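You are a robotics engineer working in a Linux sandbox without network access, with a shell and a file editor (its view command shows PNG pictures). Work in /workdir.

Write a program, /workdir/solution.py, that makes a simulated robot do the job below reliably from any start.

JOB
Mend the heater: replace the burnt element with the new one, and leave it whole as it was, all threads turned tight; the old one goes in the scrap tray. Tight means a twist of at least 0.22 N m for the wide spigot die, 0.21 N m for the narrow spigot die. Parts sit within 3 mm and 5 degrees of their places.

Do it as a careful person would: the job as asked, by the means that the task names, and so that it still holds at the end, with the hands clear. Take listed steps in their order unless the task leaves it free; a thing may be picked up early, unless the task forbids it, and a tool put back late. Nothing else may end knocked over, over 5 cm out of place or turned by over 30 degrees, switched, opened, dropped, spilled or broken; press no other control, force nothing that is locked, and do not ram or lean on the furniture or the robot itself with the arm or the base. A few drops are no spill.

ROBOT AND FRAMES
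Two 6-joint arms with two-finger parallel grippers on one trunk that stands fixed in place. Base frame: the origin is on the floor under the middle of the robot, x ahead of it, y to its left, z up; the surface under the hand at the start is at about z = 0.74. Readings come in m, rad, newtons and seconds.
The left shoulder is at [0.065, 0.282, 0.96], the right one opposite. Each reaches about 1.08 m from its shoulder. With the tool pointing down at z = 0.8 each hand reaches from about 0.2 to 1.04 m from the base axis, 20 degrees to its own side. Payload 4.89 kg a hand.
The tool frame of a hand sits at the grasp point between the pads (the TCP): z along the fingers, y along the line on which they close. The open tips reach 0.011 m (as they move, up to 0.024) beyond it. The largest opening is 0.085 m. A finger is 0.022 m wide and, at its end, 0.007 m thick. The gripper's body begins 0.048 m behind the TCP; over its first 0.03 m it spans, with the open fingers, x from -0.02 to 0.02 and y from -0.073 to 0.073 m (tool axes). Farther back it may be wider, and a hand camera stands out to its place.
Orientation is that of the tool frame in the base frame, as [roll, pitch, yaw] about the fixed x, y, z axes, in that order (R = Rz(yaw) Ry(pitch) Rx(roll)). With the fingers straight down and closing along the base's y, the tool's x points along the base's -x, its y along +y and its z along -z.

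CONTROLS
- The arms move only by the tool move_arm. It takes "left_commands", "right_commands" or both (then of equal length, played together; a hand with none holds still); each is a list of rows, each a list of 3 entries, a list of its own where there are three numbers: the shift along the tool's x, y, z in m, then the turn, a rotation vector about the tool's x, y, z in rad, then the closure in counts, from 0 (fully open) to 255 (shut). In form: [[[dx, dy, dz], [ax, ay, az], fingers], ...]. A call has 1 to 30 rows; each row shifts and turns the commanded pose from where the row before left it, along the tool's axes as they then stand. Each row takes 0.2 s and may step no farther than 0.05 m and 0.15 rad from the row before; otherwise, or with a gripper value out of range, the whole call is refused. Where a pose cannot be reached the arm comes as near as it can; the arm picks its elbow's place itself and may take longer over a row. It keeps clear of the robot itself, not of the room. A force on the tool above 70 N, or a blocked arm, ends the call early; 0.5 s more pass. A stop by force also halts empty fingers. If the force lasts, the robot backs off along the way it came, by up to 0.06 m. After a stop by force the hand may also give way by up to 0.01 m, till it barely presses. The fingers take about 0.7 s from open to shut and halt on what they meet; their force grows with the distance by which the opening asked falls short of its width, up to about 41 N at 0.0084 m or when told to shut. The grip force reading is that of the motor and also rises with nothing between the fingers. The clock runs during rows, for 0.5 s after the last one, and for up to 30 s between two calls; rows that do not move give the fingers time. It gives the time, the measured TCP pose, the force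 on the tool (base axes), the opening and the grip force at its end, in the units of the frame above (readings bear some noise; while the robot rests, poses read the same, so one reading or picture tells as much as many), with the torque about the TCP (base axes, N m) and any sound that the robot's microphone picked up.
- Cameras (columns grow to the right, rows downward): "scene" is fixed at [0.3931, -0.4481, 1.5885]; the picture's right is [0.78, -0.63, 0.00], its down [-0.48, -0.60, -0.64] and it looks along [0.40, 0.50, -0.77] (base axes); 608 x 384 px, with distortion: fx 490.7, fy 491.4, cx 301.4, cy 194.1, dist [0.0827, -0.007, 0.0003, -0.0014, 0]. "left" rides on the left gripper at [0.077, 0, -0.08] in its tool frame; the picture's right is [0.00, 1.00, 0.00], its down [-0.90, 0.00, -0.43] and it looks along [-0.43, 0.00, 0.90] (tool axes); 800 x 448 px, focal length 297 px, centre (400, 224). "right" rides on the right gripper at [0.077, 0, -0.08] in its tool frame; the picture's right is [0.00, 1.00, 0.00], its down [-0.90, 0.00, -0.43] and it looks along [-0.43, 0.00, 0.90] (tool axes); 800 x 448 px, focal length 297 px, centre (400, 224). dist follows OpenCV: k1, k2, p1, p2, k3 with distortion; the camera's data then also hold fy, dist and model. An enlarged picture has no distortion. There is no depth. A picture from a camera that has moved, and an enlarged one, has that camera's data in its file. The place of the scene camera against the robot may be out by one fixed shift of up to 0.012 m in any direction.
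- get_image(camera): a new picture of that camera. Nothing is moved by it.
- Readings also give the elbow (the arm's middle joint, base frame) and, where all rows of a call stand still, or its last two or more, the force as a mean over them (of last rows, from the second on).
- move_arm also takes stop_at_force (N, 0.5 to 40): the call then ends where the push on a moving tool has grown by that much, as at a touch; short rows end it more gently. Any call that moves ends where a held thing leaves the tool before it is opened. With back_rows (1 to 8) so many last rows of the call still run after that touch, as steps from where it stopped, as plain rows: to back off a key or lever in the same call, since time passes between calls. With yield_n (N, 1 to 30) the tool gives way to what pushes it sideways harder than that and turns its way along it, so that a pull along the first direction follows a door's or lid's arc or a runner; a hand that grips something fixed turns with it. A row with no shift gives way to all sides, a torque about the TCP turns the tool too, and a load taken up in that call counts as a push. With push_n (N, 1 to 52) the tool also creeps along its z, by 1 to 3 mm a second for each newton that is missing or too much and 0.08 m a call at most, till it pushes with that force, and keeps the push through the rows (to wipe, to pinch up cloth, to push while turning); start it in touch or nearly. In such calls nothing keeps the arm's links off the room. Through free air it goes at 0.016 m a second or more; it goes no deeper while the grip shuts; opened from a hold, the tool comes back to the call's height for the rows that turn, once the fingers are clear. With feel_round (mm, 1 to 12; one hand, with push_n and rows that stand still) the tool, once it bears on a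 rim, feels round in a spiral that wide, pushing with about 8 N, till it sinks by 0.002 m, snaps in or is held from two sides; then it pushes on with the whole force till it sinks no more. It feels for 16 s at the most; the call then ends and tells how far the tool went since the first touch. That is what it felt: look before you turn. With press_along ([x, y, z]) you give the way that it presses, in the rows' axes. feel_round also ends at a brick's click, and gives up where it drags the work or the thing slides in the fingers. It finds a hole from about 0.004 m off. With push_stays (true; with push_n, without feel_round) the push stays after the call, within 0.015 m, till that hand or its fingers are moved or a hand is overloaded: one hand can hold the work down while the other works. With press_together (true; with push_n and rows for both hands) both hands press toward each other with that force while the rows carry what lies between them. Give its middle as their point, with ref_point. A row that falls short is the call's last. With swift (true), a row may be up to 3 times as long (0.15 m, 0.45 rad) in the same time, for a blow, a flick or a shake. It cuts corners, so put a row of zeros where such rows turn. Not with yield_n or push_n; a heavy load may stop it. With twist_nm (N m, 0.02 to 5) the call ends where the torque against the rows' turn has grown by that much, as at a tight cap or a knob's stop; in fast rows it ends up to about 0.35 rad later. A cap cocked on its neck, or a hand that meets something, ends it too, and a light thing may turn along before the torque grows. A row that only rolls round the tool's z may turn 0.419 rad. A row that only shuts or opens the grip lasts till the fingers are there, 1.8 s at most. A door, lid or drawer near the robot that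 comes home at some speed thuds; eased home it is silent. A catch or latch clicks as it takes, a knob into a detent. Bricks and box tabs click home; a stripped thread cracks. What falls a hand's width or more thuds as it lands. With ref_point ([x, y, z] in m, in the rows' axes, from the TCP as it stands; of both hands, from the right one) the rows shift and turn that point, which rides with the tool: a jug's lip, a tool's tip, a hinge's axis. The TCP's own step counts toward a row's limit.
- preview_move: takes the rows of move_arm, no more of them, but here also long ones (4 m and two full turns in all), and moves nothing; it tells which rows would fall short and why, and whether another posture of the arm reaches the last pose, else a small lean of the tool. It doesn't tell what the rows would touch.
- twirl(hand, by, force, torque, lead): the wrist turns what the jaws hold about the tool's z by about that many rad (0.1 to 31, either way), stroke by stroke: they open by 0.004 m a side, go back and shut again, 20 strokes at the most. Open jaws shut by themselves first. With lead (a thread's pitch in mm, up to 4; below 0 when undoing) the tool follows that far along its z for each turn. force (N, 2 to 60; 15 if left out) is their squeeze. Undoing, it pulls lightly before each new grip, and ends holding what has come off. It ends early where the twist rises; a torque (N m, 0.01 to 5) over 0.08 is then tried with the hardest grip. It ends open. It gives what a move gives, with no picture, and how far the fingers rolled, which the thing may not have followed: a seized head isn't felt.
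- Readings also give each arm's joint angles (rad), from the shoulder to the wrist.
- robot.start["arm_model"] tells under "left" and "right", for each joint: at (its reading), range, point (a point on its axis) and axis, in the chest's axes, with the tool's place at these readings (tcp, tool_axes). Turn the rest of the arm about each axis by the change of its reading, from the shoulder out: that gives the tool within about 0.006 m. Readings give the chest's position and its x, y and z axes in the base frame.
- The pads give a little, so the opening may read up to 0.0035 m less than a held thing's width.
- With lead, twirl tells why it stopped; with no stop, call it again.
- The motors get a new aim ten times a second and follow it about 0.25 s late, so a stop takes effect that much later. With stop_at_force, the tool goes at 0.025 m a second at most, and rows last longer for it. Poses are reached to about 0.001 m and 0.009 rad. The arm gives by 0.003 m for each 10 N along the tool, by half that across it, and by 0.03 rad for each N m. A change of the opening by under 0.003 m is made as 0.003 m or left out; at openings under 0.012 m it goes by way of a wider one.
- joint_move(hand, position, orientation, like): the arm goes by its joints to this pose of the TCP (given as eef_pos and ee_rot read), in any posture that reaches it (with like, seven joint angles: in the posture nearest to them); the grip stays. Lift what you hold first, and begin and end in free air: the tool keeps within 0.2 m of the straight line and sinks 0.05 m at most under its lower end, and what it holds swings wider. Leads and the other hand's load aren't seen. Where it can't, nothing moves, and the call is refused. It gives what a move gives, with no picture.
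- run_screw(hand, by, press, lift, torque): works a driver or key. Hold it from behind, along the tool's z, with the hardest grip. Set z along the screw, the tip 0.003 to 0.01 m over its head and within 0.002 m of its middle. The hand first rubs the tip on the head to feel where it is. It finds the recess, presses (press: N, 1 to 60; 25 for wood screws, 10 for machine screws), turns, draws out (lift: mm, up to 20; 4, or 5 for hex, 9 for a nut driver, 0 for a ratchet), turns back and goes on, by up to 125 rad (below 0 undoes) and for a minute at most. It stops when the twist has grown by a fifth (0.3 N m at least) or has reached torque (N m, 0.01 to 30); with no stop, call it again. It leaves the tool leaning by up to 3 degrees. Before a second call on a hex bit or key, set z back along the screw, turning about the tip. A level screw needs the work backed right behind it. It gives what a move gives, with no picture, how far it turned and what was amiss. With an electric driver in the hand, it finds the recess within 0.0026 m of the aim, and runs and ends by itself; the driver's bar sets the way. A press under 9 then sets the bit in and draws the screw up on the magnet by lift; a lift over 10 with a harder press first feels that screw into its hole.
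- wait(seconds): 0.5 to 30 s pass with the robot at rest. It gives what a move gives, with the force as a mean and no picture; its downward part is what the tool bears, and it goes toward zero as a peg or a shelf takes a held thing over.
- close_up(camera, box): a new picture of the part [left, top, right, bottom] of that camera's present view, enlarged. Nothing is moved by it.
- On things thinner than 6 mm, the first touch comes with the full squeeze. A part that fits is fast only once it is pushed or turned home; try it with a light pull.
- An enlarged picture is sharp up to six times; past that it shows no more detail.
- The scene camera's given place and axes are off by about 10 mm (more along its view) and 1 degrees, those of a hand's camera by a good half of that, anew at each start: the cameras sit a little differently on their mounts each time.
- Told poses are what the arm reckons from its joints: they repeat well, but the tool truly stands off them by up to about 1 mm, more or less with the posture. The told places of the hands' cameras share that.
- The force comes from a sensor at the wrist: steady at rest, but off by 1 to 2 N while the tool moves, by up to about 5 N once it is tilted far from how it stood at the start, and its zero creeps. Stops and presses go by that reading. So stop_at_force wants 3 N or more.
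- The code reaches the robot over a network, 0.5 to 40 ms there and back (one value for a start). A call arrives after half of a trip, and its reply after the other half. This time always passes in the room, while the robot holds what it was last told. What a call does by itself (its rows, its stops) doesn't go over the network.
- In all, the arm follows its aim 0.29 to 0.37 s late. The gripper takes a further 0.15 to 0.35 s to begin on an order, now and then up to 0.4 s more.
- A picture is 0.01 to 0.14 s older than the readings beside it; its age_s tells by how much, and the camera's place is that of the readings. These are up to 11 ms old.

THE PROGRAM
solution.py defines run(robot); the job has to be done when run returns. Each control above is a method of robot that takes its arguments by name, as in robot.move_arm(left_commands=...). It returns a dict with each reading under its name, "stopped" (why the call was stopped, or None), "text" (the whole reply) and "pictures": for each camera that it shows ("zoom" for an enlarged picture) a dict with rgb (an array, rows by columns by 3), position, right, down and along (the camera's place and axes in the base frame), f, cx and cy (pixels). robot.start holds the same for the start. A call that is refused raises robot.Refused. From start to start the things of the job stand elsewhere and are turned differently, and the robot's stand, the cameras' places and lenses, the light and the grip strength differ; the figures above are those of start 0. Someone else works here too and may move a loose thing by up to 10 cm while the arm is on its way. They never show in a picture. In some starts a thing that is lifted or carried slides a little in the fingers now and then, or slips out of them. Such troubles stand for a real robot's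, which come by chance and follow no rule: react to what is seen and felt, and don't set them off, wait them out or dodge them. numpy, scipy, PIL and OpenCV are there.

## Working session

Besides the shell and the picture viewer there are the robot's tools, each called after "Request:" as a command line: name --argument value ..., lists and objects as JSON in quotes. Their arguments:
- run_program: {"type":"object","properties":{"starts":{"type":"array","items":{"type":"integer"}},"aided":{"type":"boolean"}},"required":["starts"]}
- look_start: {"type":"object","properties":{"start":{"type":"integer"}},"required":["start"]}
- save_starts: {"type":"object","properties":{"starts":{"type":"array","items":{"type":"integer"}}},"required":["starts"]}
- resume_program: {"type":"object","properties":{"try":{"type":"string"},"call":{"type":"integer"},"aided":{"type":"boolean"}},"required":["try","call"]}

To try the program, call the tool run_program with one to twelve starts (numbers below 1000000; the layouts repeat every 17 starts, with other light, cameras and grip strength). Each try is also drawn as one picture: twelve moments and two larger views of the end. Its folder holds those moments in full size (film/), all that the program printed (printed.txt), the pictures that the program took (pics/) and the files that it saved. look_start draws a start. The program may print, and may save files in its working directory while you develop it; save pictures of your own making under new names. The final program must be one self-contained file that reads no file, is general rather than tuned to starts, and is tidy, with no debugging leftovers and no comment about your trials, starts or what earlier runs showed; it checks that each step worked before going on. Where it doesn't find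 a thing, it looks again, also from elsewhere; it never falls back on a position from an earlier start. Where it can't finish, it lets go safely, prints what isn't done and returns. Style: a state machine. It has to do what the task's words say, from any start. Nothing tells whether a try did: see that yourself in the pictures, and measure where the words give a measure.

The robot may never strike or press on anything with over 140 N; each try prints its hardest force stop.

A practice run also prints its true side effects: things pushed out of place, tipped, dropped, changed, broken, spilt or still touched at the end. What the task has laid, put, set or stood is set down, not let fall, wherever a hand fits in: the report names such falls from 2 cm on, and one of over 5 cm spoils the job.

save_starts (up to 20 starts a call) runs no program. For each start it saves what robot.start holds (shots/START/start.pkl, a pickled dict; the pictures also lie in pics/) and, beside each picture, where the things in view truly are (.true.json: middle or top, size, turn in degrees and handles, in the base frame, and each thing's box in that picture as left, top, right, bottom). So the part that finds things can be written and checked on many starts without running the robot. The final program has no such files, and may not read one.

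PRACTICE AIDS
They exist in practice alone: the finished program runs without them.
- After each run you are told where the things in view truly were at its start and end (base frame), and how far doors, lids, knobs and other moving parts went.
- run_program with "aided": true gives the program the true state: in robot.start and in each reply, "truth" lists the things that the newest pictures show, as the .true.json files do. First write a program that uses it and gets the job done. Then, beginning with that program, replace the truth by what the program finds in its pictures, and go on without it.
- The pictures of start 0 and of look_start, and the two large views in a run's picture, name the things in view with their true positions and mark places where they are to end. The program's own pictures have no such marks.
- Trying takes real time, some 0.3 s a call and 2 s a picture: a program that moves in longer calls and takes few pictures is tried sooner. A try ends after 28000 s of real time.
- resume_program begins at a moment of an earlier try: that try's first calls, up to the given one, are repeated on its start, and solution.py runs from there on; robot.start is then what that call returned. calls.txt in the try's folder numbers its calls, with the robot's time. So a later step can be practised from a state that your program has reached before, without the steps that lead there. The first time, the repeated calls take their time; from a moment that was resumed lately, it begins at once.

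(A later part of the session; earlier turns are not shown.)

```bash
cd /workdir && head -c 29000 dev/p6_job.py
```

```text
# ---------------------------------------------------------------- the job

THREAD_PITCH = 1.25 * MM
THREAD_TURNS = 4
TIGHT_TWIST = 0.33
PAD_GIVE = 0.6 * MM
HOLD_DOWN_FORCE = 38
CLIP_FORCE = 52
CLEAR_HEIGHT = TABLE_LEVEL + 0.13
HEATER_LEVEL = TABLE_LEVEL + BOARD_THICKNESS + FIXTURE_HEIGHT
MOST_TROUBLES = 25
MOST_REPEATS = 8
MOST_MOVES = 60

# How much too high or low a thing may seem to a camera whose mount is not yet known.
FALSE_LEVELS = [pose(Z * z * MM) for z in range(-20, 21, 5)]

State = enum.Enum("State", """SURVEY CALIBRATE FIND_LEAFLET TAKE_STOCK CHOOSE PLAN MAKE_ROOM PUSH SIGHT AIM TAKE
    UNSCREW UNCLIP LIFT SET_DOWN SEAT SCREW TIGHTEN CLIP VERIFY CHECK RECOVER GIVE_UP END""")
Goal = enum.Enum("Goal", "MAT TRAY HEATER")


class Job:
    """The state machine. Each state is a method that returns the next state or raises Trouble.

    One part at a time is taken to a goal: the mat, the scrap tray or its seat on the heater.
    """

    def __init__(self, robot):
        self.left, self.right = self.arms = [Arm(robot, "left"), Arm(robot, "right")]
        self.bench = Bench(self.arms)
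        self.arm = self.right
        self.part = self.goal = self.grasp = self.place = None
        self.sighted = False
        self.moves = 0
        self.troubles = collections.Counter()
        self.failures = collections.Counter()
        self.zero = self.zero_twist = 0.0

    def run(self, state=State.SURVEY):
        while state is not State.END:
            note_state(self, state)  #DEV
            try:
                state = getattr(self, state.name.lower())()
            except (Trouble, self.arm.robot.Refused) as trouble:
                print(f"{state.name}: {trouble}")
                state = self.after(trouble)

    def after(self, trouble):
        self.troubles[str(trouble)] += 1
        if self.grasp:
            self.failures[self.manner(self.arm, self.grasp)] += 1
        hopeless = sum(self.troubles.values()) >= MOST_TROUBLES or self.troubles[str(trouble)] >= MOST_REPEATS
        return State.GIVE_UP if hopeless else State.RECOVER

    # -- looking

    def other(self, arm):
        return self.left if arm is self.right else self.right

    def send_to_rest(self, arm):
        if distance(arm.tool, arm.rest) > 0.03:
            self.bench.travel(arm, arm.rest)

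    def go(self, arm, goal):
        self.send_to_rest(self.other(arm))
        self.bench.travel(arm, goal)

    def look_from(self, arm, tool, target, points=None):
        """Takes a picture from this tool pose or, if that cannot be had, from one drawn back."""
        self.send_to_rest(self.other(arm))
        self.bench.travel(arm, self.bench.vantage(arm, tool, target))
        return arm.picture(points)

    def look_closely(self, arm, thing, T, tool):
        """Two enlarged views, side by side, from above a thing at pose T, with the yaw of the tool pose."""
        corners = thing.corners(T)
        low, high = corners.min(0), corners.max(0)
        top = np.array([*(low + high)[:2] / 2, high[2]])
        above = pose(top + Z * (0.045 + 0.3 * np.linalg.norm(high - low)), facing_down(lean_and_yaw(tool)[1]))
        aside = above[:3, 1] * math.copysign(0.04, above[:3, 1] @ (arm.pivots[0] - top))
        return [self.look_from(arm, moved(above, shift), top, corners) for shift in (aside, 0)]

    def measure(self, arm, thing, tool):
        """Measures a loose thing where it should be. If it is not there, it counts as lost."""
        fit = self.bench.fit_loose(self.look_closely(arm, thing, thing.pose, tool), thing, thing.pose)
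        if fit:
            thing.find(fit.pose)
        else:
            thing.lose()
        return fit is not None

    def measure_heater(self, arm, tool):
        bench, heater = self.bench, self.bench.heater
        view = self.look_from(arm, tool, np.array([*tool[:2, 3], heater.pose[2, 3]]), heater.corners())
        guess = flat_pose(*heater.pose[:2, 3], arm.heater_level, heading(heater.pose))
        fit = (bench.fit([view], heater, (guess, IN_FIXTURE), reach=3 * MM)
               or bench.spot([view], heater, guess[:3, 3], 0.03, IN_FIXTURE))
        if fit is None:
            raise Trouble("the heater does not look as it should")
        bench.update_heater(fit.pose)

    def sightings(self, thing):
        """Looks for a loose thing, first where it was lost, then all over the bench; yields what may be it."""
        bench = self.bench
        spots = list(apply(bench.heater.pose, [(-0.25, -0.03, 0), (-0.25, -0.17, 0), (0, 0.1, 0), (0.25, -0.03, 0),
                                               (-0.25, 0.14, 0), (0.25, 0.14, 0), (0, -0.12, 0)]))
        was_lost = thing.last_pose is not None
        if was_lost:
            spots.insert(0, thing.corners(thing.last_pose).mean(0))
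        for x, y, _ in spots:
            spot, views = np.array([x, y, bench.mat_level]), []
            arm = min(self.arms, key=lambda a: np.linalg.norm(a.pivots[0] - spot) - 0.1 * (a is self.arm))
            arm.set_gap(GAPS[-1])
            for yaw in np.radians((0, 80, -80)):
                try:
                    views.append(self.look_from(arm, pose(spot + Z * 0.18, facing_down(yaw)), spot))
                except Trouble:
                    continue
                yield arm, bench.spot(views[-1:], thing, spot, 0.22, lies=thing.rests())
            if was_lost and views and thing in bench.parts:
                yield arm, bench.spot(views, thing, spot, 0.1, lies=thing.tumbles())

    def hunt(self, thing):
        """Finds a loose thing: each sighting gets a close look, till one leaves no doubt."""
        best = None
        for arm, fit in self.sightings(thing):
            try:
                fit = fit and self.bench.fit_loose(self.look_closely(arm, thing, fit.pose, arm.tool), thing, fit.pose)
            except Trouble:
                continue
            if fit and (best is None or fit.quality > best.quality):
                best = fit
            if best and best.quality > SURE_FIT:
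                break
        if best is None:
            raise Trouble(f"the {thing.name} is not to be found")
        thing.find(best.pose)

    # -- getting to know the bench

    def survey(self):
        """Finds the heater. The board lies round it, and the leaflet stands behind the board."""
        bench, heater = self.bench, self.bench.heater
        heater.yaws = ANY_YAW
        for view in self.overviews():
            fit = bench.spot([view], heater, (0.75, 0, HEATER_LEVEL), 0.4, ROUGH, FALSE_LEVELS[1::3])
            if fit is None:
                continue
            centre = fit.pose[:3, 3]
            over = pose((centre[0] - 0.08, centre[1], 1.06), DOWN)
            view = self.look_from(self.right, over, centre, apply(fit.pose, heater.shape.corners * 1.3))
            fit = bench.spot([view], heater, (*centre[:2], HEATER_LEVEL), 0.05, ROUGH, FALSE_LEVELS)
            if fit and fit.quality > SURE_FIT:
                yaw = heading(fit.pose)
                heater.yaws = (yaw - 0.06, yaw + 0.06)
                bench.update_heater(flat_pose(*fit.pose[:2, 3], HEATER_LEVEL, yaw))
                behind = flat_pose(0, BOARD[0, 1] - 0.015, TABLE_LEVEL - HEATER_LEVEL, -math.pi / 2)
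                bench.leaflet.pose = heater.pose @ behind
                return State.CALIBRATE
        raise Trouble("the heater is not to be found")

    def overviews(self):
        for arm in self.arms[::-1]:
            yield arm.picture()
        for arm, x, y in ((self.right, 0.65, -0.1), (self.left, 0.72, 0.15), (self.right, 0.5, 0)):
            self.go(arm, pose((x, y, 1.08), rot(Y, -0.2) @ DOWN))
            yield arm.picture()

    def calibrate(self):
        """Finds how each hand's camera really sits, from views of the heater and a touch on it."""
        for arm in self.arms:
            if arm.heater_level is None:
                self.calibrate_arm(arm)
        return State.FIND_LEAFLET

    def calibrate_arm(self, arm):
        bench, heater = self.bench, self.bench.heater
        arm.set_gap(GAPS[-1])
        views, sightings = [], []
        for along, yaw, height in ((0, 90, 95), (-0.045, 0, 140), (0.045, 0, 95), (0, 0, 52), (0, -90, 75)):
            target = apply(heater.pose, (along, 0, 0.03))
            tool = pose(target + Z * (height + sum(self.troubles.values()) % 4 * 7) * MM, facing_down(math.radians(yaw)))
            view = self.look_from(arm, tool, target, heater.corners())
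            fit = bench.spot([view], heater, heater.pose[:3, 3], 0.04, ROUGH, FALSE_LEVELS)
            if fit and fit.quality > SURE_FIT:
                views.append(bench.view_for(view, heater))
                sightings.append(view.project(heater.corners(fit.pose)))
        if len(views) < 3:
            raise Trouble(f"the {arm.side} camera does not make out the heater")
        bench.update_heater(reconcile(heater, heater.pose, views, sightings).pose)
        level = self.feel_heater_level(arm)
        fit = reconcile(heater, moved(heater.pose, Z * (level - heater.pose[2, 3])), views, sightings)
        note_calibration(arm, views, heater, fit)  #DEV
        arm.mount_error, arm.heater_level = fit.mount_error, level
        bench.update_heater(fit.pose)

    def feel_heater_level(self, arm):
        expected = fingertips_on(self.bench.shield if arm is self.right else self.bench.narrow)
        arm.bear_down(7, self.touch(arm, expected))
        level = self.bench.heater.pose[2, 3] + arm.position[2] - expected[2, 3] + PAD_GIVE
        arm.shift(Z * 0.02)
        arm.set_gap(GAPS[-1])
        return level

    def touch(self, arm, tool):
        """Comes down with shut fingers till they bear near this pose. Returns the force's zero."""
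        over = moved(tool, Z * 0.014)
        if arm.position[2] < over[2, 3]:
            arm.shift(Z * (over[2, 3] - arm.position[2]))
        arm.set_gap(0)
        self.bench.travel(arm, over)
        arm.settle(over)
        zero = arm.force[2]
        if not arm.lower(tool[2, 3] - 0.012, 0.024):
            raise Trouble(f"the {arm.side} hand has felt nothing")
        return zero

    def find_leaflet(self):
        """Measures where the leaflet stands, since the hands must keep off it."""
        bench, arm, leaflet = self.bench, self.right, self.bench.leaflet
        foot, back = leaflet.pose[:3, 3], heading(leaflet.pose)
        leaflet.yaws = (back - 0.14, back + 0.14)
        for aside in (-0.04, 0.04, -0.12):
            self.go(arm, pose((foot[0] - 0.24, foot[1] + aside, 1.05), rot(Y, -0.55) @ DOWN))
            fit = bench.spot([arm.picture()], leaflet, foot, 0.1, ROUGH)
            if fit:
                leaflet.find(flat_pose(*fit.pose[:2, 3], foot[2], heading(fit.pose)))
                break
        return State.TAKE_STOCK

    def take_stock(self):
        for thing in [self.bench.tray] + self.bench.parts:
            if thing.pose is None:
                self.hunt(thing)
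        return State.CHOOSE

    # -- choosing a move

    def choose(self):
        """Parts come off from the top down and go on from the bottom up; strays are cleared away first."""
        bench = self.bench
        to_do = [part for part in bench.parts if not part.finished]
        self.moves += 1
        if self.moves > MOST_MOVES:
            return State.GIVE_UP
        if not to_do:
            return State.CHECK
        self.sighted = False
        for part in to_do:
            if not part.mounted and bench.is_on_seat(part, part.pose, part.stands_proud):
                bench.mark(part, mounted=True)
                if part is to_do[0] and part is not bench.burnt:
                    self.part, self.goal = part, Goal.HEATER
                    return State.PLAN if part.threaded else State.CLIP if part is bench.shield else State.VERIFY
        strays = [part for part in to_do if not part.mounted and not bench.lies_well(part)]
        in_the_way = [part for part in to_do if part.mounted] + sorted(strays, key=lambda part: part is self.part)
        self.part = in_the_way[-1] if in_the_way else to_do[0]
        self.goal = Goal.TRAY if self.part is bench.burnt else Goal.MAT if in_the_way else Goal.HEATER
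        return State.PLAN

    def destinations(self):
        """Goals with their places: the part's own goal, and failing that the mat."""
        bench, part = self.bench, self.part
        if self.goal is not Goal.MAT:
            yield self.goal, bench.tray_spots(part) if self.goal is Goal.TRAY else [bench.seat_of(part)]
        for lie in part.lies():
            yield Goal.MAT, list(bench.free_spots(part, lie))

    def manner(self, arm, grasp):
        return self.part, arm, grasp.lean, grasp.yaw

    def suits(self, arm, grasp, goal):
        """Whether the part can be taken in this way, for what is then to be done with it."""
        bench, part = self.bench, self.part
        if (part.mounted or goal is Goal.HEATER) and (grasp.cost > MAKESHIFT_COST or part.threaded and grasp.lean):
            return False
        if part is bench.shield and part.mounted:
            helping = apply(hold_down_pose(bench.heater), arm.body(0).points)
            if clearance(helping, arm.body(grasp.opening).solids_at(part.pose @ grasp.tool)) < 0.012:
                return False
        return bench.can_work(arm, part, part.pose, grasp)

    def find_way(self):
        """Looks for a hand, a grasp and a place that all go together; what has failed twice comes later."""
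        bench, part = self.bench, self.part

        def cost(option):
            arm, grasp = option
            return grasp.cost + 25 * (arm.side != part.side) + 50 * (self.failures[self.manner(arm, grasp)] // 2)

        options, suits = sorted(itertools.product(self.arms, part.grasps), key=cost), {}
        for goal, places in self.destinations():
            for n, (arm, grasp) in enumerate(options):
                if (n, goal) not in suits:
                    suits[n, goal] = self.suits(arm, grasp, goal)
                place = self.first_workable(arm, grasp, places) if suits[n, goal] else None
                if place is not None:
                    self.sighted &= arm is self.arm
                    self.arm, self.grasp, self.goal, self.place = arm, grasp, goal, place
                    return True
        return False

    def first_workable(self, arm, grasp, places):
        return next((place for place in places if self.bench.can_work(arm, self.part, place, grasp)), None)

    def plan(self):
        if not self.find_way():
            return State.MAKE_ROOM
        return State.AIM if self.sighted or self.goal is Goal.MAT else State.SIGHT

    def make_room(self):
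        """No hand can get at the part. Its loose neighbours are carried off; failing that it is pushed."""
        bench, part = self.bench, self.part
        if part is bench.burnt and bench.is_in_tray(part):
            part.finished = True
            return State.CHOOSE
        bench.shunned = part.shape.solids_at(part.pose)
        for neighbour in bench.neighbours(part):
            self.part, self.goal = neighbour, Goal.MAT
            if self.find_way():
                return State.AIM
        self.part, bench.shunned = part, []
        if part.mounted:
            raise Trouble(f"no hand can take the {part.name}")
        return State.PUSH

    def push(self):
        """Slides the part into the open with the shut fingertips."""
        bench, part = self.bench, self.part
        arms = sorted(self.arms, key=lambda arm: np.linalg.norm(arm.pivots[0] - part.pose[:3, 3]))
        for shift, arm in itertools.product(bench.ways_out(part), arms):
            start = bench.pushing_start(arm, part, shift)
            if start is not None:
                break
        else:
            part.lose()
            raise Trouble(f"no hand can get at the {part.name}")
        self.arm = arm
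        arm.set_gap(0)
        self.go(arm, moved(start, Z * 0.04))
        if not arm.lower(start[2, 3], 0.01):
            arm.shift(shift * 1.1, step=4 * MM, stop_at_force=8)
            part.pose = moved(part.pose, arm.position - start[:3, 3])
            arm.shift(-unit(shift) * 4 * MM)
        part.lose()
        self.clear_hands()
        return State.TAKE_STOCK

    def sight(self):
        """Looks at the place while the hand is still empty."""
        bench, arm = self.bench, self.arm
        arm.set_gap(GAPS[-1])
        tool = moved(bench.lifted(self.part, self.place) @ self.grasp.tool, Z * 0.02)
        if self.goal is Goal.HEATER:
            self.measure_heater(arm, tool)
        elif not self.measure(arm, bench.tray, pose(rotation=DOWN)):
            return State.TAKE_STOCK
        self.sighted = True
        return State.PLAN

    # -- taking a part

    def aim(self):
        """A last look at the part before the fingers go round it."""
        arm, part = self.arm, self.part
        arm.set_gap(self.grasp.opening)
        tool = part.pose @ self.grasp.tool
        if part.mounted:
            self.measure_heater(arm, moved(tool, Z * 0.05))
        elif not self.measure(arm, part, tool):
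            raise Trouble(f"the {part.name} is not where it was")
        if not self.suits(arm, self.grasp, self.goal):
            raise Trouble(f"the {part.name} cannot be taken as planned")
        return State.TAKE

    def take(self):
        bench, arm, part, grasp = self.bench, self.arm, self.part, self.grasp
        tool = part.pose @ grasp.tool
        before = tool @ pose(-Z * grasp.backing)
        bench.travel(arm, before)
        arm.settle(before)
        if not part.mounted and self.see_in_place(4 * MM) is None:
            part.lose()
            raise Trouble(f"the {part.name} is not before the fingers")
        if arm.approach(tool[:3, 3], 0.004) and distance(arm.tool, tool) > 3 * MM:
            raise Trouble(f"the fingers have met something on their way to the {part.name}")
        arm.settle(tool)
        self.grip_at(0)
        if abs(arm.gap - grasp.width) > 4 * MM:
            raise Trouble(f"the fingers have not got the {part.name}")
        gripped = part.pose if part.mounted else self.see_in_place(6 * MM)
        if gripped is None:
            raise Trouble(f"the {part.name} does not sit right in the fingers")
        part.pose, arm.grip = gripped, inverse(arm.tool) @ gripped
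        if part.mounted and part.threaded:
            return State.SCREW if self.goal is Goal.HEATER else State.UNSCREW
        return State.UNCLIP if part.mounted and part is bench.shield else State.LIFT

    def see_in_place(self, leeway):
        """The pose of the part that is being taken, or None if it is seen to be no longer about where it was."""
        part, pivot = self.part, self.grasp.tool
        view = self.arm.picture(part.corners())
        if self.bench.share_in_sight(view, part) < 0.38:
            return part.pose
        fit = self.bench.fit([view], part, (part.pose, BETWEEN_PADS), (part.pose, ASKEW), reach=5 * MM, pivot=pivot)
        return fit.pose if fit and distance(fit.pose @ pivot, part.pose @ pivot) < leeway else None

    def grip_at(self, gap):
        """Notes what the wrist's sensor reads with free fingers, then closes them."""
        self.zero, self.zero_twist = self.arm.force[2], self.arm.torque[2]
        self.arm.set_gap(gap)

    def stroke_back(self, direction, axis, gap, room=2 * math.pi):
        """Opens, winds the wrist back to make room for a stroke in this direction, and grips again."""
        arm = self.arm
        arm.set_gap(self.grasp.width + 0.01)
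        back = min(arm.room_to_roll(-direction), room - arm.room_to_roll(direction))
        if back > 0:
            arm.roll(-direction * back)
        arm.settle(pose((*axis[:2], arm.position[2]), facing_down(lean_and_yaw(arm.tool)[1])))
        self.grip_at(gap)

    def comes_free(self):
        """Tries a light pull; if more than the part's own weight hangs on, gives way again."""
        arm = self.arm
        arm.shift(Z * 3.5 * MM, step=1.5 * MM)
        note('free?', self.zero - arm.force[2])  #DEV
        if self.zero - arm.force[2] < 3.6:
            return True
        arm.shift(-Z * 3.5 * MM, step=1.5 * MM)
        return False

    def unscrew(self):
        arm, part = self.arm, self.part
        turns = 0
        for _ in range(9):
            stroke = arm.room_to_roll(-1)
            if arm.roll(-stroke, THREAD_PITCH):
                raise Trouble(f"the {part.name} does not turn")
            turns += stroke / (2 * math.pi)
            if (turns > THREAD_TURNS + 0.1 or not part.fastened) and self.comes_free():
                return State.LIFT
            self.stroke_back(-1, part.pose[:3, 3], 0)
        raise Trouble(f"the {part.name} does not come off its thread")

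    def unclip(self):
        """One hand holds the heater down beside the shield while the other pulls the shield off."""
        arm, helper = self.arm, self.other(self.arm)
        helper.bear_down(HOLD_DOWN_FORCE, self.touch(helper, hold_down_pose(self.bench.heater)))
        start = arm.position[2]
        for _ in range(18):
            arm.shift(Z * 2 * MM, step=1 * MM)
            note('pull', arm.position, arm.force, arm.gap, arm.text)  #DEV
            if arm.position[2] > start + 7 * MM and self.zero - arm.force[2] < 3:
                break
        else:
            raise Trouble("the heat shield does not come off")
        helper.shift(Z * 0.04, step=8 * MM)
        self.send_to_rest(helper)
        return State.LIFT

    def lift(self):
        bench, arm, part = self.bench, self.arm, self.part
        if not self.comes_free():
            raise Trouble(f"the {part.name} is stuck")
        level = bench.carry_level(part, part.pose)
        arm.held = part
        bench.mark(part, mounted=False)
        self.raise_to(level)
        if not self.see_grip():
            raise Trouble(f"the {part.name} cannot be made out in the fingers")
        self.raise_to(level)
        return State.SEAT if self.goal is Goal.HEATER else State.SET_DOWN

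    def raise_to(self, level):
        arm = self.arm
        rise = level - self.part.corners(arm.tool @ arm.grip)[:, 2].min()
        if rise > 1.5 * MM:
            arm.shift(Z * rise, step=8 * MM)

    def see_grip(self):
        """Sees how the part sits in the fingers by now. Returns whether it could be made out."""
        bench, arm, part = self.bench, self.arm, self.part
        guess, pivot = arm.tool @ arm.grip, inverse(arm.grip)
        views = [arm.picture(part.corners(guess))]
        fit = bench.fit(views, part, (guess, IN_GRIP), (guess, SLID), reach=3 * MM, pivot=pivot)
        if fit is None or fit.quality < SURE_FIT:
            slides = [(arm.tool @ slide @ arm.grip, SLID) for slide in slides_in_fingers()]
            fit = bench.fit(views, part, (guess, IN_GRIP), *slides, pivot=pivot)
        if fit:
            arm.grip = inverse(arm.tool) @ fit.pose
        return fit is not None

    # -- putting a part

    def carry_over(self, place):
        """Brings the part over a place. Returns whether it could be made out there."""
        arm, over = self.arm, self.bench.lifted(self.part, place)
        self.bench.travel(arm, over @ inverse(arm.grip))
        seen = self.see_grip()
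        arm.settle(over @ inverse(arm.grip))
        return seen

    def let_go(self):
        self.arm.let_go(self.grasp.opening)
        self.arm.shift(-self.arm.tool[:3, 2] * self.grasp.backing)

    def set_down(self):
        bench, arm, part = self.bench, self.arm, self.part
        seen = self.carry_over(self.place)
        height = (self.place @ inverse(arm.grip))[2, 3]
        if not arm.lower(height - 0.016, 0.022):
            raise Trouble(f"the {part.name} has met no ground")
        if seen and arm.position[2] > height + 6 * MM:
            bench.shunned += part.shape.solids_at(self.place)
            raise Trouble(f"something lies under the {part.name}")
        part.pose = self.place
        self.let_go()
        return State.VERIFY

    def seat(self):
        bench, arm, part = self.bench, self.arm, self.part
        place = bench.seat_of(part)
        if part.threaded:
            place = place @ flat_pose(0, 0, 0, heading(arm.tool @ arm.grip))
        if not self.carry_over(place):
            raise Trouble(f"the {part.name} cannot be made out in the fingers")
        if part.threaded and np.abs(apply(arm.grip, [(0, 0, 0), (0, 0, 0.03)])[:, :2]).max() > 1.5 * MM:
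            raise Trouble(f"the {part.name} has shifted in the fingers")
        height = (place @ inverse(arm.grip))[2, 3] + part.stands_proud
        arm.has_heard_snap = False
        aim = arm.tool  #DEV
        arm.lower(height - 3 * MM, 0.03)
        note('seat', (arm.position[2] - height) / MM, arm.force)  #DEV
        for _ in range(4):
            if arm.position[2] > height + 1.2 * MM:
                arm.feel_round()
                note('felt', (arm.position[2] - height) / MM, (arm.position - aim[:3, 3]) @ place[:3, :3] / MM, arm.force, arm.text)  #DEV
        if arm.position[2] > height + 1.2 * MM:
            raise Trouble(f"the {part.name} does not go onto its seat")
        arm.held = None
        bench.mark(part, mounted=True, fastened=part is bench.shield and arm.has_heard_snap)
        if part.threaded:
            return State.SCREW
        self.let_go()
        return State.CLIP if part is bench.shield and not part.fastened else State.VERIFY

    def screw(self):
        """Runs the die down its thread, the last half turn slowly, till it begins to bear."""
        arm, part = self.arm, self.part
        arm.shift(-Z * 1 * MM)
        axis, angle, brisk = arm.position.copy(), 0.0, (THREAD_TURNS - 0.5) * 2 * math.pi
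        while angle < brisk + 4 * math.pi:
            if arm.room_to_roll(1) < 0.3:
                self.stroke_back(1, axis, self.grasp.width - 2.5 * MM)
            wrist = arm.wrist
            if angle < brisk - 0.2:
                stopped = arm.roll(min(arm.room_to_roll(1), brisk - angle), THREAD_PITCH, twist_nm=0.15)
            else:
                stopped = arm.roll(min(arm.room_to_roll(1), 1.8), THREAD_PITCH, step=0.06, twist_nm=0.1)
            angle += abs(arm.wrist - wrist)
            note('screw', angle, arm.position, arm.force, arm.torque, arm.wrist, arm.text[:60])  #DEV
            if stopped or abs(arm.torque[2] - self.zero_twist) > 0.12:
                self.bench.mark(part, mounted=True, fastened=True)
                return State.TIGHTEN
        raise Trouble(f"the {part.name} does not take its thread")

    def tighten(self):
        """Grips the die anew, hard, and turns it by small steps till the twist is ample."""
        arm = self.arm
        for _ in range(4):
            self.stroke_back(1, arm.position.copy(), 0, room=1.2)
            for _ in range(40):
                twist = arm.torque[2] - self.zero_twist
                note('tighten', arm.wrist, twist)  #DEV
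                if twist > TIGHT_TWIST:
                    self.let_go()
                    return State.VERIFY
                arm.roll(0.028 if twist < 0.24 else 0.014)
        raise Trouble(f"the {self.part.name} does not get tight")

    def clip(self):
        """Presses the shield home with shut fingertips."""
        arm = self.arm = self.right
        self.send_to_rest(self.left)
        arm.bear_down(CLIP_FORCE, self.touch(arm, fingertips_on(self.part)))
        note('clip', arm.has_heard_snap, arm.position, arm.force, arm.text)  #DEV
        arm.shift(Z * 0.04, step=8 * MM)
        arm.set_gap(GAPS[-1])
        if not arm.has_heard_snap:
            raise Trouble("the heat shield has not snapped home")
        self.bench.mark(self.part, mounted=True, fastened=True)
        return State.VERIFY

    def verify(self):
        """Sees whether the part is where it was meant to go."""
        bench, arm, part = self.bench, self.arm, self.part
        if self.goal is Goal.HEATER:
            fit = bench.fit(self.look_closely(arm, part, part.pose, arm.tool), part, (part.pose, ON_SEAT))
            if fit is None or not bench.is_on_seat(part, fit.pose):
                if not part.fastened:
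                    bench.mark(part, mounted=False)
                    part.lose()
                raise Trouble(f"the {part.name} does not sit on its seat")
            part.finished = True
        elif self.measure(arm, part, arm.tool) and self.goal is Goal.TRAY:
            part.finished = self.measure(arm, bench.tray, arm.tool) and bench.is_in_tray(part)
        return State.TAKE_STOCK

    # -- ending

    def check(self):
        """A last look into the tray and at the whole heater, then the hands withdraw."""
        bench, arm = self.bench, self.right
        arm.set_gap(GAPS[-1])
        if not all(self.measure(arm, thing, arm.rest) for thing in (bench.tray, bench.burnt)):
            return State.TAKE_STOCK
        if not bench.is_in_tray(bench.burnt):
            bench.burnt.finished = False
            return State.CHOOSE
        self.measure_heater(arm, pose(bench.heater.pose[:3, 3] + Z * 0.125
```

```bash
cd /workdir && tail -c +29001 dev/p6_job.py; cat dev/chaos.py; cat dev/build.py
```

```text
, DOWN))
        for arm in self.arms:
            self.send_to_rest(arm)
        print("The heater is mended.")
        return State.END

    def recover(self):
        """Frees the hands. A part that is still held goes to the mat; one that has fallen is looked for."""
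        bench, arm, part = self.bench, self.arm, self.part
        arm.wait()
        if arm.has_lost_part:
            part.pose, arm.held = arm.tool @ arm.grip, None
            part.lose()
        if arm.held:
            part.pose = arm.tool @ arm.grip
            self.raise_to(bench.carry_level(part, part.pose))
            self.grasp, self.goal = self.grasp._replace(tool=inverse(arm.grip)), Goal.MAT
            for _, places in self.destinations():
                self.place = self.first_workable(arm, self.grasp, places)
                if self.place is not None:
                    return State.SET_DOWN
            return State.GIVE_UP
        self.clear_hands()
        return State.SURVEY if any(arm.heater_level is None for arm in self.arms) else State.TAKE_STOCK

    def clear_hands(self):
        if not self.arm.is_shut:
            self.arm.let_go(self.arm.gap + 9 * MM)
        for arm in (self.other(self.arm), self.arm):
            if arm.position[2] < CLEAR_HEIGHT:
                arm.shift(Z * (CLEAR_HEIGHT - arm.position[2]))

    def give_up(self):
        """Lowers what is held till it bears, lets go and withdraws."""
        try:
            if self.arm.held:
                self.arm.held = None
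                self.arm.lower(TABLE_LEVEL, 0.1)
            self.clear_hands()
            for arm in self.arms:
                self.send_to_rest(arm)
        except (Trouble, self.arm.robot.Refused) as trouble:
            print(trouble)
        print("Not done:", ", ".join(part.name for part in self.bench.parts if not part.finished) or "the last check")
        return State.END


def fingertips_on(part):
    """The tool pose that puts the shut fingertips on the middle of a part's top."""
    return pose(apply(part.pose, Z * (part.size[2] + tip_reach(0))), DOWN)


def hold_down_pose(heater):
    """The tool pose, slanting away from the shield, that puts a fingertip's edge on the plate beside it."""
    slant = heater.pose[:3, :3] @ rot(Y, math.radians(35)) @ facing_down(math.pi)
    return pose(apply(heater.pose, (-0.014, 0, 0.024)) - slant @ (0.011, 0, tip_reach(0)), slant)


def reconcile(thing, guess, views, sightings):
    """Fits the thing's pose, at the level of the guess, and the camera's mount to all sightings at once."""
    spread = np.array((0.02, 0.02, 1e-5, 1e-5, 1e-5, 0.1) + MOUNT)

    def misses(x):
        corners = thing.corners(guess @ nudge(x[:6] * spread[:6]))
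        mount_error = nudge(x[6:] * spread[6:])
        return np.concatenate([(view.project(corners, view.told @ mount_error) - seen).ravel() / 10
                               for view, seen in zip(views, sightings)] + [x])

    x = least_squares(misses, np.zeros(12), loss="soft_l1").x * spread
    for view in views:
        view.camera = view.told @ nudge(x[6:])
    fit = Fit(thing.shape, guess @ nudge(x[:6]), views, IN_FIXTURE, 2 * MM, mount_spread=MOUNT)
    if fit.quality < SURE_FIT:
        raise Trouble(f"the views of the {thing.name} disagree")
    return fit


def run(robot):
    Job(robot).run()
# dev only: drop carried parts at random points to exercise recovery
import random
CHAOS = types.SimpleNamespace(rng=None, drops=0, p=0.4, most=5)
_follow = Arm.follow
def follow(self, path):
    if CHAOS.rng is None: CHAOS.rng = random.Random(SEED + int(self.robot.start['pictures']['left']['rgb'][::7, ::7].astype(int).sum()))
    if self.held and len(path) > 5 and CHAOS.drops < CHAOS.most and CHAOS.rng.random() < CHAOS.p:
        CHAOS.drops += 1
        steps = [offset(a, b) for a, b in zip(path, path[1:])]
        k = CHAOS.rng.randrange(1, min(6, len(steps))) if CHAOS.rng.random() < 0.5 else CHAOS.rng.randrange(1, len(steps))
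        log('      CHAOS drop', self.held.name, 'at row', k, 'of', len(steps))
        wide = round(float(np.interp(self.gap + 0.012, GAPS, CLOSURES)))
        rows = [[list(map(float, s[:3])), list(map(float, s[3:])), 255 if i < k else wide] for i, s in enumerate(steps[:k + 2])] + [[[0, 0, 0], [0, 0, 0], wide]] * 2
        held, self.held, self.closure = self.held, None, wide
        for i in range(0, len(rows), 30): self.read(self.robot.move_arm(**{self.side + '_commands': rows[i:i + 30]}))
        self.shift(Z * 0.035)
        self.held = held
        self.grip = inverse(self.tool) @ moved(self.tool @ self.grip, -Z * 0.035)
        self.set_gap(0)
    _follow(self, path)
Arm.follow = follow
SEED = 1
"""build.py final | dev [resume_checkpoint] [extra.py]"""
import glob, sys, re
src = ''.join(open(f).read() for f in sorted(glob.glob('/workdir/dev/p[0-9]_*.py')))
if sys.argv[1] == 'final':
    src = ''.join(l for l in src.splitlines(True) if '#DEV' not in l)
else:
    ck = [a for a in sys.argv[2:] if a.endswith('.pkl')]
    src += '\nRESUME = %r\n' % ('/workdir/' + ck[0] if ck else None) + open('/workdir/dev/harness.py').read()
    for a in sys.argv[2:]:
        if a.endswith('.py'): src += '\n' + open(a).read()
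compile(src, 'solution.py', 'exec')
open('/workdir/solution.py', 'w').write(src)
print(len(src.splitlines()), 'lines')
```

```bash
cd /workdir && cat dev/harness.py && sed -i 's/^SEED = 1/SEED = 2/' dev/chaos.py && python3 dev/build.py dev /workdir/dev/chaos.py
```

```text
# ================================================================ DEV harness
import os, pickle, sys, time, types, io, traceback
np.set_printoptions(precision=4, suppress=True, linewidth=200)
DEV = types.SimpleNamespace(calls=0, t=0.0, pics=0, t0=time.time(), truth=None, fits=[], view=None, robot=None)
SPREADS = {v: k for k, v in list(globals().items()) if isinstance(v, tuple) and len(v) == 6 and k.isupper()}


LOG = open('log.txt', 'a')
say = print


def log(*a):
    say(*a, file=LOG, flush=True)


def print(*a):
    log('>>>', *a)
    say('[%d]' % DEV.calls, *a, flush=True)


def extra(text):
    return ' | '.join(l for l in text.split('\n') if not l.startswith(('left_', 'right_', 'chest', 'time')) and 'joints allow' not in l)[:260]


def note(tag, *a):
    log('     ', tag, *[extra(x) if isinstance(x, str) else round(float(x), 4) if isinstance(x, float) else x for x in a])


def short(T):
    r = Rotation.from_matrix(T[:3, :3]).as_euler('xyz', degrees=True)
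    return '(%.1f %.1f %.1f | %.1f %.1f %.1f)' % (*T[:3, 3] * 1000, *r)


def note_fit(views, thing, guess, spread, fit):
    d = offset(guess, fit.pose) * 1000
    c = views[-1].colour(apply(fit.pose, thing.face))
    ns = [v.picture.get('n') for v in views]
    log('      fit p%s %-13s %-10s q%.2f s%.2f %s d=%s col=%s' % (','.join(map(str, ns)), thing.name, SPREADS.get(tuple(spread)), fit.quality, fit.share, short(fit.pose), d.round(1), None if c is None else c.astype(int)))
    for view in views:
        DEV.fits.append(dict(n=view.picture.get('n'), name=thing.name, guess=guess, spread=spread, pose=fit.pose, q=fit.quality, camera=view.camera, blinds=view.blinds, hand=view.hand, shape=thing.shape.__dict__ if thing.name == 'heater' else None))


def note_calibration(arm, views, heater, fit):
    log('      calibrated', arm.side, 'q%.2f' % fit.quality, short(fit.pose), (offset(np.eye(4), fit.mount_error) * 1000).round(1))
    for v in views:
        f = Fit(heater.shape, fit.pose, [v], IN_FIXTURE, 2 * MM)
        log('        view', v.picture.get('n'), 'q%.2f' % f.quality, (offset(fit.pose, f.pose) * 1000)[[0, 1, 5]].round(2))


class Saver(pickle.Pickler):
    def persistent_id(self, o):
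        if o is DEV.robot: return ('robot', '')
        if isinstance(o, enum.Enum): return ('enum', type(o).__name__ + '.' + o.name)
        if isinstance(o, (type, types.FunctionType)) and globals().get(o.__name__) is o and o.__module__ == __name__: return ('name', o.__name__)


class Loader(pickle.Unpickler):
    def persistent_load(self, p):
        return DEV.robot if p[0] == 'robot' else eval(p[1])


def note_state(job, state):
    log('[%d t%.0f r%.0f] %s %s %s %s' % (DEV.calls, DEV.t, time.time() - DEV.t0, state.name, job.part and job.part.name, job.goal and job.goal.name, job.arm.side))
    try:
        os.makedirs('ck', exist_ok=True)
        with open('ck/%d_%s.pkl' % (DEV.calls, state.name), 'wb') as f:
            Saver(f).dump((job, state, DEV.calls, DEV.pics))
    except Exception as e:
        log('checkpoint failed', e)
    if sum(job.troubles.values()) >= 16 or max(job.troubles.values(), default=0) >= 5: raise SystemExit('too many troubles')
    if 'on_state' in globals(): on_state(job, state)


class Spy:
    def __init__(self, robot):
        self.inner, self.start, self.Refused = robot, robot.start, robot.Refused

    def __getattr__(self, name):
        def call(**kw):
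            r = getattr(self.inner, name)(**kw)
            DEV.calls += 1
            DEV.t = r.get('time_s', DEV.t)
            if name not in ('get_image', 'close_up') and (r.get('stopped') or 'heard' in r['text']):
                if 'heard' in r['text'] or not ('stop_at_force' in kw or 'twist_nm' in kw): log('      !! call', DEV.calls, extra(r['text']))
            for p in (r.get('pictures') or {}).values():
                DEV.pics += 1
                p['n'] = DEV.pics
                os.makedirs('v', exist_ok=True)
                cv2.imwrite('v/%03d.png' % DEV.pics, p['rgb'][..., ::-1])
                pickle.dump(({k: v for k, v in p.items() if k != 'rgb'}, r.get('truth')), open('v/%03d.pkl' % DEV.pics, 'wb'))
                if r.get('truth'):
                    things = r['truth']['things'] if isinstance(r['truth'], dict) else r['truth']
                    seen = DEV.truth = DEV.truth or {}
                    for t in things:
                        now = (t.get('centre'), t['yaw'], t.get('tilt'))
                        if 'centre' in t and seen.get(t['name']) != now: log('      truth', t['name'], *now, t.get('foot_top_z'))
                        seen[t['name']] = now
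            return r
        return call


def run(robot):
    DEV.robot = Spy(robot)
    try:
        if RESUME:
            job, state, DEV.calls, DEV.pics = Loader(open(RESUME, 'rb')).load()
            if 'on_resume' in globals(): state = on_resume(job, state) or state
            job.run(state)
        else:
            Job(DEV.robot).run()
    except SystemExit as e:
        log('exit', e)
    except Exception:
        print(traceback.format_exc())
    finally:
        pickle.dump(DEV.fits, open('fits.pkl', 'wb'))
        print('done: calls', DEV.calls, 'sim', DEV.t, 'real %.0f' % (time.time() - DEV.t0))
2173 lines
```

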